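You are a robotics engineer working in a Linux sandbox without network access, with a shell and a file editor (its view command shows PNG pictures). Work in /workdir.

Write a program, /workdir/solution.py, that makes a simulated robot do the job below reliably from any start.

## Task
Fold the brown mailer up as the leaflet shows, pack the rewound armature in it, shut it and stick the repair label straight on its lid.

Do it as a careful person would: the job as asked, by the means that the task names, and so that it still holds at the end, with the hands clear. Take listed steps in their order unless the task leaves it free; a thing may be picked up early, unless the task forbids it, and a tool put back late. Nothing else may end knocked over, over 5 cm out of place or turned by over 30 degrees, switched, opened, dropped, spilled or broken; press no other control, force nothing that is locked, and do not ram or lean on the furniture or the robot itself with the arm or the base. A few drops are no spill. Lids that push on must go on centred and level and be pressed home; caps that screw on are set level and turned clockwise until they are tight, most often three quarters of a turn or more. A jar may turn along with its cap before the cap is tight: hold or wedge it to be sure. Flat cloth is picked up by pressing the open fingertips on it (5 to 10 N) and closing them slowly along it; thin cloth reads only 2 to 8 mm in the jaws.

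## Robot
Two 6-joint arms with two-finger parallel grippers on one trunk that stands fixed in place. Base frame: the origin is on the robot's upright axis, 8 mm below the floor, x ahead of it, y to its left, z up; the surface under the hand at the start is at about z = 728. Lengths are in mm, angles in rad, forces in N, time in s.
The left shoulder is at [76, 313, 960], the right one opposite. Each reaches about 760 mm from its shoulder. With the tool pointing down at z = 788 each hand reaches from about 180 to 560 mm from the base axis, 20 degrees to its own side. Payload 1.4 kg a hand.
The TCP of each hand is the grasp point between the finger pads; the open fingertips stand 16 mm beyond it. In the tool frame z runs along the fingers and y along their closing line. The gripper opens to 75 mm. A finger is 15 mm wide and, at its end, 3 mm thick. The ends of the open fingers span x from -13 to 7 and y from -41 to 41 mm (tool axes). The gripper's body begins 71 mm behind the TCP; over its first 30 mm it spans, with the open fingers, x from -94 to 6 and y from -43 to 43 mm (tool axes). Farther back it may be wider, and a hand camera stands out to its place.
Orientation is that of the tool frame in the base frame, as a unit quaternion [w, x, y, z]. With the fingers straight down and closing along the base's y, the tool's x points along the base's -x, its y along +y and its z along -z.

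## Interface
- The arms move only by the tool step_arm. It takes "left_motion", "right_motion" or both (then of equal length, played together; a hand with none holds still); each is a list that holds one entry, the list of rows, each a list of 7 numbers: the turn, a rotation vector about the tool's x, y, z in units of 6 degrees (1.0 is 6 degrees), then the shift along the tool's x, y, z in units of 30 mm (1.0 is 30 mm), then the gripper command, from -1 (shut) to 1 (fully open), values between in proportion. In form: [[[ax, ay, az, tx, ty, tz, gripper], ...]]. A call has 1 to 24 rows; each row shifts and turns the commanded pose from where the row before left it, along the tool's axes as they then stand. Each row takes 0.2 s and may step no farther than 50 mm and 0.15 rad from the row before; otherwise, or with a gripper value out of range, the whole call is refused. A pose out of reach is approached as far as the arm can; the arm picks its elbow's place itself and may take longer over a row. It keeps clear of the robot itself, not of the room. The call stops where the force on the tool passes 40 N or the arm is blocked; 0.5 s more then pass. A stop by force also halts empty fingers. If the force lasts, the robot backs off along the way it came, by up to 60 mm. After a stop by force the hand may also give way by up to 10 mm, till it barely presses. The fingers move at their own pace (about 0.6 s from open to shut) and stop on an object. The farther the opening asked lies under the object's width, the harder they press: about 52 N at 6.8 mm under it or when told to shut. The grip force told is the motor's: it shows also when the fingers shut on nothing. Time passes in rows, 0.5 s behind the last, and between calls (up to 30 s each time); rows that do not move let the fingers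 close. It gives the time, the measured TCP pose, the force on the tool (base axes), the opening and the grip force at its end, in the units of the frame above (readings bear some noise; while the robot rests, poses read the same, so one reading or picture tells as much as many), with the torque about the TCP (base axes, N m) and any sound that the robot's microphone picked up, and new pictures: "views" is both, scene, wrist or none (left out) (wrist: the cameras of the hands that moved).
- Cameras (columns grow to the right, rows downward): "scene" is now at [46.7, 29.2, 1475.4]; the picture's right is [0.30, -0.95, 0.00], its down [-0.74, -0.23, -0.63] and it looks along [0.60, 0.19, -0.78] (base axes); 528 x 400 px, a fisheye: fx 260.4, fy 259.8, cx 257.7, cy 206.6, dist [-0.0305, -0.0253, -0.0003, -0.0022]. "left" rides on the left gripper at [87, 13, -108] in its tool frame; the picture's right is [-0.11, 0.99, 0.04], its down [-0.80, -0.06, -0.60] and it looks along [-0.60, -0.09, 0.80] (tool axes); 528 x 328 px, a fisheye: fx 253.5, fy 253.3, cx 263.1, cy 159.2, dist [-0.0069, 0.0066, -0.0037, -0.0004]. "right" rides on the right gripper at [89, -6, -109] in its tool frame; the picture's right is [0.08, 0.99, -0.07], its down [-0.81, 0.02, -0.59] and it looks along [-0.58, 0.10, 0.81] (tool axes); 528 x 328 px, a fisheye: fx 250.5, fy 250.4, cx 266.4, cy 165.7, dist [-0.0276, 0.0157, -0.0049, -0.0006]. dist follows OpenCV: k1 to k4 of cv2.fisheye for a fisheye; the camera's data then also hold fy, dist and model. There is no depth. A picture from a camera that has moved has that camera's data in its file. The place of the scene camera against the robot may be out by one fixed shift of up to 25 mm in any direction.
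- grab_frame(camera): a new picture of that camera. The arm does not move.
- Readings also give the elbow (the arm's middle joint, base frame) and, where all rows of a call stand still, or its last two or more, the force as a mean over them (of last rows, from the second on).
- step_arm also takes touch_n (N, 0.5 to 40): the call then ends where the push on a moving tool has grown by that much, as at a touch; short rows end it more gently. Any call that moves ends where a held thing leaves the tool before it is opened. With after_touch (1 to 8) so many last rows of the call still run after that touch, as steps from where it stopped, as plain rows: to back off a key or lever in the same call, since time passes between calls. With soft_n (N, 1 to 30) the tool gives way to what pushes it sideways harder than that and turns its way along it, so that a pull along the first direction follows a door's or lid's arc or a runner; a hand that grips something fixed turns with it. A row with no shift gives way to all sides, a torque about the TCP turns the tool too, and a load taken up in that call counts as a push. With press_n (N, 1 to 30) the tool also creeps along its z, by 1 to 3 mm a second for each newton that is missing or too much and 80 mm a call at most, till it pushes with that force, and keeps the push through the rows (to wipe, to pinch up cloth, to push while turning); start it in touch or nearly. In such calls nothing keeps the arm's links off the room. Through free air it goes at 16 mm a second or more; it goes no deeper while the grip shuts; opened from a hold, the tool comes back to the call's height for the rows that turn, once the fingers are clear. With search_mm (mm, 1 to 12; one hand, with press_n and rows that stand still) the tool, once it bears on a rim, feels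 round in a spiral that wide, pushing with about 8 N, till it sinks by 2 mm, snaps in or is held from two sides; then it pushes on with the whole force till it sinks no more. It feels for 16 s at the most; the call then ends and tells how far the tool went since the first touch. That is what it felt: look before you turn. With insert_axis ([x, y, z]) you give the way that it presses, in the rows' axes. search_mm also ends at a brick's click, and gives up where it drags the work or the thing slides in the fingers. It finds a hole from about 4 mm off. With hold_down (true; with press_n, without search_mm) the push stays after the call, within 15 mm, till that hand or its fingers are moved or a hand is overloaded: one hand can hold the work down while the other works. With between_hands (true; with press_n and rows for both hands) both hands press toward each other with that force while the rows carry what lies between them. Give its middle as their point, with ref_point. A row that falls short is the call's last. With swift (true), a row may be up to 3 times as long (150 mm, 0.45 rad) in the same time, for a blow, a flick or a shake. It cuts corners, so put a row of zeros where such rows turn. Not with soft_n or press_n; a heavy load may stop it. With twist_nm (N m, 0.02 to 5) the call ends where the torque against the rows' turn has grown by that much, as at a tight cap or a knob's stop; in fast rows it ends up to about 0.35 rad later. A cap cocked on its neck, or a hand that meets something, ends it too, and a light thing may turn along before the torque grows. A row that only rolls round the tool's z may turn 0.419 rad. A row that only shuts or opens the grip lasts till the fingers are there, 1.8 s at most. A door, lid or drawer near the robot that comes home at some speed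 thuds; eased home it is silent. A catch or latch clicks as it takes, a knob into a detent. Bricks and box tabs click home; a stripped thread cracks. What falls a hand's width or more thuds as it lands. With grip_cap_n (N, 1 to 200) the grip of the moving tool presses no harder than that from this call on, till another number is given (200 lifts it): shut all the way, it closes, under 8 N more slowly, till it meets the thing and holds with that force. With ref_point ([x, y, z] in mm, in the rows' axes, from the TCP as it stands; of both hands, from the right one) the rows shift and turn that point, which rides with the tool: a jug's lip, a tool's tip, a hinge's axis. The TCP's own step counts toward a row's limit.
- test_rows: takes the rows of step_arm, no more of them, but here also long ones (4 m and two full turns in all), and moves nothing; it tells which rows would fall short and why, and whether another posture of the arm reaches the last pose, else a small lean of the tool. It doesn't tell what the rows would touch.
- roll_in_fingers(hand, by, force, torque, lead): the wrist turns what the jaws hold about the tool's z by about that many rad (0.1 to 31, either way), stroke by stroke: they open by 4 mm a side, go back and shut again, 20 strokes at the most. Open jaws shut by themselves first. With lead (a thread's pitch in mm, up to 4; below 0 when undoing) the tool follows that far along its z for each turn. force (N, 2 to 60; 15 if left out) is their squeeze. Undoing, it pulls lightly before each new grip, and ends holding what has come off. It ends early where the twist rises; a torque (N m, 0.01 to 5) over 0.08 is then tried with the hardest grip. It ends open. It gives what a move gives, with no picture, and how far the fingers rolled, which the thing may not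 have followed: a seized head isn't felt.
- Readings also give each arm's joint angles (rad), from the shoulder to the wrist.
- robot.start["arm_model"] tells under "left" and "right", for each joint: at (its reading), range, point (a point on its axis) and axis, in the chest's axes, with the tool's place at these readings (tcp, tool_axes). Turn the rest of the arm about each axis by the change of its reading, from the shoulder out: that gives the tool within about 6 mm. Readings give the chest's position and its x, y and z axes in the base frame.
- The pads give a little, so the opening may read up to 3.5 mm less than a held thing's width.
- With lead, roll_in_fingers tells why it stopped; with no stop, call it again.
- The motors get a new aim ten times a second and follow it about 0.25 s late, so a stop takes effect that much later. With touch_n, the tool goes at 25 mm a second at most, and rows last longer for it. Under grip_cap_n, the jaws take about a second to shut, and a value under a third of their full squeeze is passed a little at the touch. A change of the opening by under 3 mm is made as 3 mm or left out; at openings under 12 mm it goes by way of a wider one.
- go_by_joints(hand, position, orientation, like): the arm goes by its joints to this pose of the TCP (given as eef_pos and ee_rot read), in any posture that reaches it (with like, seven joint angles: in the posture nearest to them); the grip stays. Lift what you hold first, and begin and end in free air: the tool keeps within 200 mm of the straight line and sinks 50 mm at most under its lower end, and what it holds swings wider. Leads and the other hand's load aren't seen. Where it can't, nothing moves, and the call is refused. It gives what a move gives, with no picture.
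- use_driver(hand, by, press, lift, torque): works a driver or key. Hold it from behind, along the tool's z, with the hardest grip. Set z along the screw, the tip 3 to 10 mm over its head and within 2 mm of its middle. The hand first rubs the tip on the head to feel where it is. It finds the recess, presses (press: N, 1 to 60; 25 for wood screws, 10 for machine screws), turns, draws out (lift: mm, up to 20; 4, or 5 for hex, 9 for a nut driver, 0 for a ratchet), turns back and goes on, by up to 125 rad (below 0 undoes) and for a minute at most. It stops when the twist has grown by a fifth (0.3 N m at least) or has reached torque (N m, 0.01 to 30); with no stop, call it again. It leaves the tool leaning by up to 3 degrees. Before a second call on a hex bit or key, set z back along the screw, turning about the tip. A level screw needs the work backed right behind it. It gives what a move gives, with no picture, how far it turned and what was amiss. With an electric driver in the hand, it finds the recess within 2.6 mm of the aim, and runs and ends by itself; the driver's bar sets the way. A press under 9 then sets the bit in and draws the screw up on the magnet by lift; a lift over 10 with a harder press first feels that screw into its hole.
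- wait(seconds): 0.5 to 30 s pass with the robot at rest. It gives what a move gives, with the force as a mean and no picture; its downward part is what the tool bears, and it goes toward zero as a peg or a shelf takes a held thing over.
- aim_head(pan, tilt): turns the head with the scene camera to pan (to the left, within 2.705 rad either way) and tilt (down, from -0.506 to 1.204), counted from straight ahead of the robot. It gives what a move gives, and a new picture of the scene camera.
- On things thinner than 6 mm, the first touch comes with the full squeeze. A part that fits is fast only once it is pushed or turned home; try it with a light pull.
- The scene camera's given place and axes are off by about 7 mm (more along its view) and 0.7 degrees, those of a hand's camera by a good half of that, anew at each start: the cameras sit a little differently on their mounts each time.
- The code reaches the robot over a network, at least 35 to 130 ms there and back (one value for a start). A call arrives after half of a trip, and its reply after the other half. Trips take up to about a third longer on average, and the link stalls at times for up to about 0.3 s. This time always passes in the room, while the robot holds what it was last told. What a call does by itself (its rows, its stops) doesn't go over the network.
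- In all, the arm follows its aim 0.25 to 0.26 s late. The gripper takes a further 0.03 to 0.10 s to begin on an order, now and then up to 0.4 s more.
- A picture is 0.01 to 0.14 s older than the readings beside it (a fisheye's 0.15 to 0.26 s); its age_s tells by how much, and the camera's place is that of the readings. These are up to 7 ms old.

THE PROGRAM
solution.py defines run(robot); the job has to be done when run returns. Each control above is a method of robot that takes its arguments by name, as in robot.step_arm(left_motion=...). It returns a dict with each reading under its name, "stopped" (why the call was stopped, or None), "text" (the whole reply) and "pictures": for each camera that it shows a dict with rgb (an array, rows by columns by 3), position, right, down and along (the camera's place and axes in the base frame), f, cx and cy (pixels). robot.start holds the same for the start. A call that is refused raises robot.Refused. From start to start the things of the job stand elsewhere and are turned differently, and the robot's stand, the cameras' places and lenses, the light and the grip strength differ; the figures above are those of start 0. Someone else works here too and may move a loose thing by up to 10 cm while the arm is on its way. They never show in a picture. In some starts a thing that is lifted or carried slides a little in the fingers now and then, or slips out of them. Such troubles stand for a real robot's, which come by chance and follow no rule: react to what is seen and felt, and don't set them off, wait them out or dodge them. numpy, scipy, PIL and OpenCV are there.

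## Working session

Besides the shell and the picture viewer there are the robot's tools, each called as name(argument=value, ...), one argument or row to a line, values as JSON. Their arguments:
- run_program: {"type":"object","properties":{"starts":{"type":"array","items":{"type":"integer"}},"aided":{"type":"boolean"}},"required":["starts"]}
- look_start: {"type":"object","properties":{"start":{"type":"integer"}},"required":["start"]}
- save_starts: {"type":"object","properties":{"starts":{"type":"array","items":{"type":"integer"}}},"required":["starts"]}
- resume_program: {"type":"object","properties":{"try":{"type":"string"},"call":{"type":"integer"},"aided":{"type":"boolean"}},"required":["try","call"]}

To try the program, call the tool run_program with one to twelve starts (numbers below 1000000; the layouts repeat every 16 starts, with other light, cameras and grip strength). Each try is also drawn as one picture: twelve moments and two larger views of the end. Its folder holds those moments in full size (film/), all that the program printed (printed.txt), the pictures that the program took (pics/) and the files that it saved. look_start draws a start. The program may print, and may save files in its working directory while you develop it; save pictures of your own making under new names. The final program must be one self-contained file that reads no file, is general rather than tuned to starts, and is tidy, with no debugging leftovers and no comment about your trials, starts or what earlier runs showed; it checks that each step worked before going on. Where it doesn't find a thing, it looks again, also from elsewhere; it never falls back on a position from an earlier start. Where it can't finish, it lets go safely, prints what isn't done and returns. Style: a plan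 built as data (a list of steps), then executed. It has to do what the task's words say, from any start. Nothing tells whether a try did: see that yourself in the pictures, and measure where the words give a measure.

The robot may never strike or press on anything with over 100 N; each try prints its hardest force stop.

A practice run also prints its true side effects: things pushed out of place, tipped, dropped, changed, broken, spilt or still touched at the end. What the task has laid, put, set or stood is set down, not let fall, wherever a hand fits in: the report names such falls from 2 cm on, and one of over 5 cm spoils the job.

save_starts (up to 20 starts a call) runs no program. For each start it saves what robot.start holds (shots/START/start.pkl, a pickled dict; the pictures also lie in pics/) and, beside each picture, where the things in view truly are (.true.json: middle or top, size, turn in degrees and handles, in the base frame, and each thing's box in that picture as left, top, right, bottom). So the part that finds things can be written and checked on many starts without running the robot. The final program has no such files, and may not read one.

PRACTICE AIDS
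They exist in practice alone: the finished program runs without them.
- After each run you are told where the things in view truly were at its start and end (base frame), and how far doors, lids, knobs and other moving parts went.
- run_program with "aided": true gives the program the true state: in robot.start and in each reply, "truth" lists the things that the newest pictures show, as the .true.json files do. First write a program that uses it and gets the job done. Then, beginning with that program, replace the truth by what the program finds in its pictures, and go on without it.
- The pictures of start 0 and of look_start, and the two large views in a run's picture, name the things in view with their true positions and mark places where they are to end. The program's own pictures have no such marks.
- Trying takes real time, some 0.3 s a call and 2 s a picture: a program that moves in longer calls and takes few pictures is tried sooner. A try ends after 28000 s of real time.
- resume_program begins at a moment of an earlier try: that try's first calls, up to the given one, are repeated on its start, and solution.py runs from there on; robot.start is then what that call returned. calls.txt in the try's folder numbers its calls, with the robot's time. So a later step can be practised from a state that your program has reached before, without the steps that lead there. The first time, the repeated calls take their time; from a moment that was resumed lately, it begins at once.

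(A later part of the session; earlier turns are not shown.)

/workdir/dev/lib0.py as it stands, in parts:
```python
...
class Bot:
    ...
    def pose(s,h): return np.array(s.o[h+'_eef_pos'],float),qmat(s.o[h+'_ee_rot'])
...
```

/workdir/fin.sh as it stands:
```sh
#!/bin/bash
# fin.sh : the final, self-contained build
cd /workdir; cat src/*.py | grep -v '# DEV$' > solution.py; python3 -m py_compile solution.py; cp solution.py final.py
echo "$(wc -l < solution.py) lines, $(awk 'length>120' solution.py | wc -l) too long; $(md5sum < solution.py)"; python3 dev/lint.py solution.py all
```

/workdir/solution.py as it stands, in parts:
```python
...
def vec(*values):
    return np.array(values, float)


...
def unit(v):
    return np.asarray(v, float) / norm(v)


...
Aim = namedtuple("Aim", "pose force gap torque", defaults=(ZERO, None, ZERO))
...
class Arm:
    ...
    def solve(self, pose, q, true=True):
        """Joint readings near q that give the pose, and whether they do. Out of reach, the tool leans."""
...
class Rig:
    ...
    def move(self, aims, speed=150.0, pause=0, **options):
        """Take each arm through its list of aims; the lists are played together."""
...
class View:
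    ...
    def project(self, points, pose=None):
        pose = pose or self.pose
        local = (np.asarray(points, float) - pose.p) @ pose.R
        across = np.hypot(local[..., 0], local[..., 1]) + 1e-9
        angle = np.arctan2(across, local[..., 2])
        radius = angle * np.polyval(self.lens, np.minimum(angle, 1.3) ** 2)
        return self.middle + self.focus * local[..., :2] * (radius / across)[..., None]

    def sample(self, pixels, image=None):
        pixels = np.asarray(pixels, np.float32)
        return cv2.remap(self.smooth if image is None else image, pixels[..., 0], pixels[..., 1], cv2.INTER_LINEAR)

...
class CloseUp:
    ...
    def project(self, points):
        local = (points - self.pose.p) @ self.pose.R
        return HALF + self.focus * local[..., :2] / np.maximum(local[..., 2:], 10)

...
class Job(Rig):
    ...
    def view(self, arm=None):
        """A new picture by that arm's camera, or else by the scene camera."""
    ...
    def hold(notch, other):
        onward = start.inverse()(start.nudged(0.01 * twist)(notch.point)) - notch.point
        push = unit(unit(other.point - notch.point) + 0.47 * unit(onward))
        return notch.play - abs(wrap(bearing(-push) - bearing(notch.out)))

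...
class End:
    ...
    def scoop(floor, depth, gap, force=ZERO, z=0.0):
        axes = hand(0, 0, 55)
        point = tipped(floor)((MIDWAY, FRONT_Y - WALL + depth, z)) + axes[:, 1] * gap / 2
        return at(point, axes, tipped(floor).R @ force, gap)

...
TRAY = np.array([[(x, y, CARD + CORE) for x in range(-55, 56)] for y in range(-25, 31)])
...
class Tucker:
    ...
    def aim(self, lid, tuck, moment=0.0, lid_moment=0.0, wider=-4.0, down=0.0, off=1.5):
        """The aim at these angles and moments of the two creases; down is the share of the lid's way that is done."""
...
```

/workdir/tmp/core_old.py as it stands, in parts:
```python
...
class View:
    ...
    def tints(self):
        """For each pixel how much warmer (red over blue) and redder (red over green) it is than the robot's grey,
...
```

```bash
cd /workdir && ./sum.sh 127; for r in runs/127_*; do echo $r $(grep -o "on lid[^|]*| LAB[^t]*" $r/out.txt | tail -1); done
```

```text
== 127_start56 last 615:19 slides 0 FB 85/87 86/71 ears 101/87/99/90 draws 2 94/94 wings 91/91/42 lid 92/88 ARM [1.8 6.7 21.5 LAB [0.7 4. -0.5] 1.3   STOP (left hand): the held thing left t509, 'latch_side')] 
== 127_start60 last 618:19 slides 0 FB 86/85 86/67 ears 102/86/100/91 draws 2 90/94 wings 92/92/39 lid 92/88 ARM [3.7 6.5 21.5 LAB [-0.1 -4.4 -0.5] 0.1   NEAR crease_walls:l8 NEAR roll_side:r-1
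== 127_start65 last 593:19 slides 0 FB 85/87 85/71 ears 99/87/101/88 draws 2 95/87 wings 93/92/39 lid 92/88 ARM [1.3 9.9 20.5 LAB [-0.3 -2.7 -0.5] 0.3  {'label feeder': (529, 4)} STOP (left hand): the held thing left t511, 'latch_side')] 
== 127_start66 last 617:19 slides 0 FB 86/85 86/70 ears 102/86/99/94 draws 3 92/94 wings 92/92/41 lid 92/88 ARM [1. 7.8 20.5 LAB [4.4 -1.8 -0.5] -0.1  
== 127_start67 last 617:19 slides 0 FB 85/87 85/71 ears 102/88/99/89 draws 2 94/94 wings 92/92/39 lid 92/88 ARM [3.8 8.5 21.5 LAB [1.2 1.5 -0.5] 0.1  
== 127_start68 last 591:19 slides 0 FB 85/87 85/71 ears 102/82/102/91 draws 2 95/89 wings 91/92/42 lid 92/88 ARM [1.2 6.7 20.5 LAB [2.1 -1.5 -0.5] -0.9   STOP (right hand): the held thing left 511, 'latch_side')] 
== 127_start69 last 614:19 slides 0 FB 85/87 85/73 ears 101/87/102/91 draws 2 94/94 wings 92/91/40 lid 92/88 ARM [0.6 8. 21.5 LAB [-1.5 0.8 -0.5] -1.8   STOP (left hand): the held thing left t509, 'latch_side')] 
== 127_start70 last 608:19 slides 0 FB 84/88 84/68 ears 102/86/95/88 draws 4 94/87 wings 92/91/37 lid 92/88 ARM [0. 7.9 21.5 LAB [1.7 -5.2 -0.5] -1.2   NEAR bend_flap:r2 NEAR leave:r2
== 127_start71 last 587:19 slides 0 FB 86/86 86/72 ears 100/89/100/88 draws 2 94/91 wings 93/93/44 lid 92/88 ARM [3.7 7.5 21.5 LAB [-0.5 -2.3 -0.5] -0.6  
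== 127_start141 last 612:19 slides 0 FB 86/87 86/73 ears 102/85/99/88 draws 2 94/91 wings 92/92/44 lid 92/88 ARM [1.3 8.6 20.5 LAB [1.4 0.2 -1.5] -0.5   NEAR roll_side:r-1 STOP (right hand): the held thing left 511, 'latch_side')] 
runs/127_start141 on lid [1.7 3.2 1. ] -0.8 1.0 | LAB [1.4 0.2 -1.5] -0.5
runs/127_start56 on lid [0.2 5.3 0.7] 0.5 1.0 | LAB [0.7 4. -0.5] 1.3
runs/127_start60 on lid [-0.5 -3.1 1.1] -0.3 1.0 | LAB [-0.1 -4.4 -0.5] 0.1
runs/127_start65 on lid [-0.5 -2.1 -0.1] -0.1 1.0 | LAB [-0.3 -2.7 -0.5] 0.3
runs/127_start66 on lid [5.1 -1.3 2. ] -0.2 1.0 | LAB [4.4 -1.8 -0.5] -0.1
runs/127_start67 on lid [1.4 1. 0. ] 0.1 1.0 | LAB [1.2 1.5 -0.5] 0.1
runs/127_start68 on lid [1.5 -1.1 -0.6] -1.1 1.0 | LAB [2.1 -1.5 -0.5] -0.9
runs/127_start69 on lid [-1.2 1.6 -1.7] -2.1 1.0 | LAB [-1.5 0.8 -0.5] -1.8
runs/127_start70 on lid [1.6 -2.1 2.6] -0.8 1.0 | LAB [1.7 -5.2 -0.5] -1.2
runs/127_start71 on lid [-0. -0.9 0.4] -0.3 1.0 | LAB [-0.5 -2.3 -0.5] -0.6
```

```bash
cd /workdir && ls runs | tail -3 && cat src/l_lid.py && ./fin.sh && awk 'length>120 {print FILENAME": "FNR": "$0}' solution.py
```

```text
127_start69
127_start70
127_start71
# ---------------------------------------------------------------- the lid

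RIM = LID_Y - BACK_Y + CARD / 2                      # the height of the lid's crease
LID = TUCK_Y - LID_Y


def lid_frame(lid, tuck=0.0):
    """From the upright lid to the lid at that angle; with tuck, the same for the tuck flap."""
    return hinge((0, BACK_Y, RIM), X, lid) * hinge((0, BACK_Y, RIM + LID), X, tuck)


def holding_tuck(end, lid=0.0, tuck=0.0, moment=0.0, down=0.0, lid_moment=0.0, gap=0.0, off=0.0):
    """A hand's aim on the tuck flap, with the moments that it puts on the flap's crease and on the lid's."""
    pose = lid_frame(lid, tuck) * Pose((25, BACK_Y, RIM + LID + 16), hand(180, 60)) * Pose(-off * Z)
    force = lid_frame(lid).R @ vec(0, (moment - lid_moment) / LID, -down)
    lever = lid_frame(lid)((20, BACK_Y, RIM + LID)) - pose.p
    return end.at(pose.p, pose.R, force, gap, moment * X + np.cross(lever, force))


def grip_tuck(job, end):
    job.move({end.arm: [holding_tuck(end, gap=40, off=off) for off in (120, 70)]})
    job.settle(end.arm, within=1.5)
    job.move({end.arm: holding_tuck(end, gap=40)}, 100)
    job.grip(end.arm, 30)
    require(holds_card(end.arm), "the tuck flap was missed")


def fold_wing(job, side):
    """One finger sweeps a wing round, and the jaws squeeze it onto the lid; it springs back to about square."""
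    near, far = ends(job, side)
    arm, holder = near.arm, far.arm
    make_ready(job, {})
    grip_tuck(job, far)
    hold = holder.aim

    def behind(angle, moment=0.0, radius=36.0, off=2.0, rise=0.0, gap=None):
        swing = turn(Z, -angle)
        point = vec(WING_X, BACK_Y, 108 + rise) + swing @ vec(radius, off, 0)
        gap = max(0.0, BACK_Y + 3 - point[1]) if gap is None else gap
        return near.at(point + vec(5, gap / 2, 0), hand(180, 48), swing @ Y * -moment / radius, gap)

    def countering(aim):
        torque = np.cross(aim.pose.p - hold.pose.p, aim.force) * Z
        return hold._replace(force=-0.7 * aim.force - 4 * Z, torque=-0.7 * torque)

    job.move({arm: [behind(-10, radius=120, rise=50), behind(-15, radius=60), behind(-15)]})
    sweep = [behind(0, off=5), behind(15, 120, off=5), behind(30, 80, off=4), behind(60, 70), behind(90, 80),
             behind(120, 100), behind(150, 140)]
    job.move({arm: sweep, holder: [countering(aim) for aim in sweep]}, 80)
    job.move({arm: behind(175, radius=34, gap=6)._replace(gap=0), holder: hold}, grip_cap_n=15)
    job.move({arm: [*(behind(angle) for angle in (150, 120, 90, 70)), behind(40, radius=90, rise=40)]}, grip_cap_n=200)
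    job.move({holder: holding_tuck(far, gap=40)}, grip_cap_n=200)
    job.move({holder: holding_tuck(far, gap=40, off=120)})
    job.folds["wing", side] = 92
    inspect(job, {("wing", side): (0, 120)})
    require(job.folds["wing", side] > 55, "the wing did not stay in")


def fold_tuck(job):
    end = End(job, LEFT)
    make_ready(job, {})
    job.park(job.right)
    grip_tuck(job, end)
    job.move({end.arm: [holding_tuck(end, *stage) for stage in (
        (0, 0, 0, 4), (0, 15, 280, 4), (0, 30, 230, 4), (-3, 60, 200, 4), (-8, 88, 230, 4, -60))]}, 120)
    peek(job, "tuck")  # DEV
    job.robot.wait(seconds=5)
    job.move({end.arm: [holding_tuck(end, 0, 50, down=2), holding_tuck(end, 0, 48, gap=30)]}, grip_cap_n=200)
    job.move({end.arm: [holding_tuck(end, 0, 48, gap=30, off=90), end.at((150, -30, 200), hand(180, 30))]})
    job.folds.update(tuck=44)
    inspect(job, {"lid": (-10, 20), "tuck": (0, 90)})
    require(job.folds["tuck"] > 25, "the tuck flap did not stay bent")


CLOSING = hand(180, 25)
LID_AJAR = {"lid": (-10, 95), "tuck": (20, 115)}
TUCKED = 124.0                                       # bent so far, the tuck flap passes inside the front wall
LID_CREASE = (0, 8, 17, 25, 33, 41, 50, 68), (30, 140, 260, 320, 300, 260, 240, 260)    # angles; moments when first bent


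class Tucker:
    """The left hand's open jaws sit over the tuck flap's crease: the front fingertip leads the flap, the other one
    the lid. The right hand backs the mailer."""

    def __init__(self, job):
        self.job, (self.end, other) = job, ends(job, LEFT)
        self.arm, self.holder = self.end.arm, other.arm
        self.behind = [other.at(point, hand(90, 0, 50), gap=0)
                       for point in ((170, 70, 115), (90, 75, 65), (48, 70, 40), (48, 55, 40))]
        self.ajar, self.rest = job.folds["lid"] * (job.lid_bent > 20), job.folds["tuck"]
        self.lag = ZERO

    def aim(self, lid, tuck, moment=0.0, lid_moment=0.0, wider=-4.0, down=0.0, off=1.5):
        """The aim at these angles and moments of the two creases; down is the share of the lid's way that is done."""
        radius, lean = 41 - 3 * down, turn(X, np.clip(lid + tuck - 102, -12, 13) + 21 * down)
        flap, (_, normal, upward), closing = lid_frame(lid, tuck), lid_frame(lid).R.T, lean @ Y
        finger, foot = flap((-15, BACK_Y + off, RIM + LID + radius)), lid_frame(lid)((0, BACK_Y + off, RIM))
        span = (foot - finger) @ normal / (closing @ normal)
        on_flap = moment / radius
        on_lid = (lid_moment - on_flap * (radius + LID * cos(tuck))) / ((finger + span * closing - foot) @ upward)
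        gap = min(span + wider, 75)
        return self.end.at(finger + closing * gap / 2 - 5 * lean @ CLOSING[:, 2], lean @ CLOSING,
                           -on_flap * flap.R[:, 1] - on_lid * normal, gap)

    def flap_moment(self, tuck):
        return 32 + 2.6 * (tuck - max(self.rest, 0.6 * (tuck - 11)))

    def lid_moment(self, lid):
        bent = max(lid, self.job.lid_bent)
        return np.interp(lid, (self.ajar, bent), (30, np.interp(bent, *LID_CREASE)))

    def follow(self, aim):
        """Go to an aim, making up for the last lag; gives how far round and how far outward the hand is off it."""
        job, backward = self.job, self.job.box.R @ Y
        job.move({self.arm: aim._replace(pose=Pose(self.lag) * aim.pose),
                  self.holder: self.behind[-1]._replace(force=-max(0, aim.force @ backward) * backward)}, 70)
        self.lag = np.clip(self.lag + 0.8 * (aim.pose.p - self.arm.pose.p), -15, 15)
        wanted, reached = (job.box.inverse()(pose.p)[1:] - (BACK_Y, RIM) for pose in (aim.pose, self.arm.pose))
        peek(job, f"{wrap(bearing(reached) - bearing(wanted)):.0f},{norm(reached) - norm(wanted):.0f}")  # DEV
        return wrap(bearing(reached) - bearing(wanted)), norm(reached) - norm(wanted)

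    def bend_flap(self):
        job, at, ajar, rest = self.job, self.end.at, self.ajar, self.rest
        job.move({self.arm: [at((150, -30, 200), CLOSING), at((50, 10, 215), CLOSING, gap=50),
                             self.aim(ajar, rest, wider=26, off=15)], self.holder: self.behind})
        job.settle(self.arm, self.holder, within=1.2)
        job.move({self.arm: self.aim(ajar, rest, wider=26)}, 60)
        for lid, tuck, wider in ((ajar + 5, max(65, rest + 5), 15), (ajar + 3.5, max(84, rest + 14), 9),
                                 (ajar + 2, max(100, rest + 22), 2), (ajar + 1, 114, -3), (ajar, TUCKED, -4)):
            self.follow(self.aim(lid, tuck, 1.15 * self.flap_moment(tuck), 0.75 * self.lid_moment(lid), wider))

    def carry_down(self):
        """Tells whether the flap has gone in."""
        lid, extra = self.ajar, 0.0
        for _ in range(14):
            goal = min(lid + 9, 68)
            ahead, outward = self.follow(self.aim(goal, TUCKED, 0.85 * self.flap_moment(TUCKED),
                                                  self.lid_moment(goal) + extra,
                                                  down=(goal - self.ajar) / (68 - self.ajar)))
            self.job.lid_bent = max(self.job.lid_bent, goal + ahead)
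            if goal + ahead > 62:
                return outward < 8
            lid, extra = goal + np.clip(ahead + 3, -9, 0), max(0.0, extra - 3 * ahead)
        return False

    def press_lid(self):
        job, at = self.job, self.end.at
        job.move({self.arm: [at(lid_frame(lid)((-10, BACK_Y + 4, RIM + LID - 32)) - 28 * Y, CLOSING, -down * Z, 56)
                             for lid, down in ((72, 4), (80, 5), (90, 9))], self.holder: self.behind[-1]}, 60)
        job.robot.wait(seconds=10)
        peek(job, "pressed")  # DEV
        job.lid_bent = 90

    def leave(self, aims):
        self.job.move({self.arm: aims}, 100)
        self.job.move({self.arm: self.end.at((150, -30, 190), CLOSING), self.holder: self.behind[2::-1]})


def shut_lid(job):
    """Lead the tuck flap in behind the front wall, and press the lid down."""
    inspect(job, LID_AJAR)
    tucker = Tucker(job)
    tucker.bend_flap()
    if not tucker.carry_down():
        tucker.leave([tucker.aim(30, 110, wider=8), tucker.aim(25, 85, wider=20), tucker.aim(22, 70, wider=26, off=35)])
        raise Trouble("the tuck flap did not go in")
    tucker.press_lid()
    tucker.leave([tucker.end.at((-10, -40, z), CLOSING) for z in (66, 150)])
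    job.folds.update(lid=90, tuck=90)
    inspect(job, LID_AJAR)
    require(job.folds["lid"] > 85, "the lid did not stay shut")


2135 lines, 8 too long; 650dc819eece5c942deffe404e54147c  -
solution.py: 116: FINGER = np.array([(x, y, z) for z, xs, ys in ((3, (-14, 8), (-2, 6)), (-87, (-94, 8), (-2, 34))) for x in xs for y in ys])
solution.py: 243:         return max((self.solve(pose, vec(0, 0.5, 1.5, 1, 1.57, spin)) for spin in (-1.5, 1.5)), key=lambda found: found[1])
solution.py: 1135:         return Aim(pose, 3.2 * unit(after.p - before.p) + 2.5 * unit((way[k].mean(axis=0) - pose.p) * (1, 1, 0)) - 4 * Z)
solution.py: 1194:     job.move({arm: aims, holder: [hold._replace(force=hold.force - share * aim.force * (1, 1, 0)) for aim in aims]}, speed)
solution.py: 1265:     job.move({right: [scoop(8, 15, 45, (0, 2, 1.5)), scoop(20, 25, 30, (0, 1.5, 2)), scoop(35, 35, 14, (0, 0.5, 1))]}, 60)
solution.py: 1622:     spreads = [np.ptp(np.percentile(view.sample(view.project(job.box(TRAY)), view.tints[0]), (2, 98))) for view in views]
solution.py: 1740: LID_CREASE = (0, 8, 17, 25, 33, 41, 50, 68), (30, 140, 260, 320, 300, 260, 240, 260)    # angles; moments when first bent
solution.py: 1857:             edges.append((view, points[good], (pixels + (steps[2] + 0.5 * place)[:, None] * across)[good], across[good]))
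```

```bash
cd /workdir && cat > tmp/e.py <<'EOF'
import sys; sys.path.insert(0,'dev'); from ed import *
sub('b_arm','(-87, (-94, 8), (-2, 34))) for x in xs','(-87, (-94, 8), (-2, 34)))\n                   for x in xs')
sub('b_arm','''        return max((self.solve(pose, vec(0, 0.5, 1.5, 1, 1.57, spin)) for spin in (-1.5, 1.5)), key=lambda found: found[1])''',
'''        solutions = [self.solve(pose, vec(0, 0.5, 1.5, 1, 1.57, spin)) for spin in (-1.5, 1.5)]
        return max(solutions, key=lambda solution: solution[1])''')
sub('h_place','''        return Aim(pose, 3.2 * unit(after.p - before.p) + 2.5 * unit((way[k].mean(axis=0) - pose.p) * (1, 1, 0)) - 4 * Z)''',
'''        inward = unit((way[k].mean(axis=0) - pose.p) * (1, 1, 0))
        return Aim(pose, 3.2 * unit(after.p - before.p) + 2.5 * inward - 4 * Z)''')
sub('i_walls','''    job.move({arm: aims, holder: [hold._replace(force=hold.force - share * aim.force * (1, 1, 0)) for aim in aims]}, speed)''',
'''    holds = [hold._replace(force=hold.force - share * aim.force * (1, 1, 0)) for aim in aims]
    job.move({arm: aims, holder: holds}, speed)''')
sub('i_walls','scoop(20, 25, 30, (0, 1.5, 2)), scoop(35','scoop(20, 25, 30, (0, 1.5, 2)),\n                      scoop(35')
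sub('k_pack','''    spreads = [np.ptp(np.percentile(view.sample(view.project(job.box(TRAY)), view.tints[0]), (2, 98))) for view in views]''',
'''    warmths = [view.sample(view.project(job.box(TRAY)), view.tints[0]) for view in views]
    spreads = [np.ptp(np.percentile(warmth, (2, 98))) for warmth in warmths]''')
sub('l_lid','LID_CREASE = (0, 8, 17, 25, 33, 41, 50, 68), (30, 140, 260, 320, 300, 260, 240, 260)    # angles; moments when first bent',
"# Angles of the lid's crease, and the moments that it takes to bend it so far for the first time.\nLID_CREASE = (0, 8, 17, 25, 33, 41, 50, 68), (30, 140, 260, 320, 300, 260, 240, 260)")
sub('m_label','''            edges.append((view, points[good], (pixels + (steps[2] + 0.5 * place)[:, None] * across)[good], across[good]))''',
'''            found = pixels + (steps[2] + 0.5 * place)[:, None] * across
            edges.append((view, points[good], found[good], across[good]))''')
EOF
python3 tmp/e.py; ./fin.sh; head -30 solution.py
```

```text
2143 lines, 0 too long; f494aa84265b11d39b1ffb4a5eb16c4d  -
"""Fold a roll-end mailer, pack an armature in it, shut it and label its lid.

Lengths are in mm, forces in N; angles are in degrees unless they are joint angles or rotation vectors.
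The mailer's own frame has its origin on the bench under the middle of its floor, x along its length,
y toward the lid and z up.
"""
import math
import re
from collections import namedtuple
from contextlib import suppress

import cv2
import numpy as np
from scipy import ndimage
from scipy.optimize import least_squares

X, Y, Z = np.eye(3)
ZERO = np.zeros(3)


class Trouble(Exception):
    """A step did not work."""


# ---------------------------------------------------------------- geometry

def vec(*values):
    return np.array(values, float)
```

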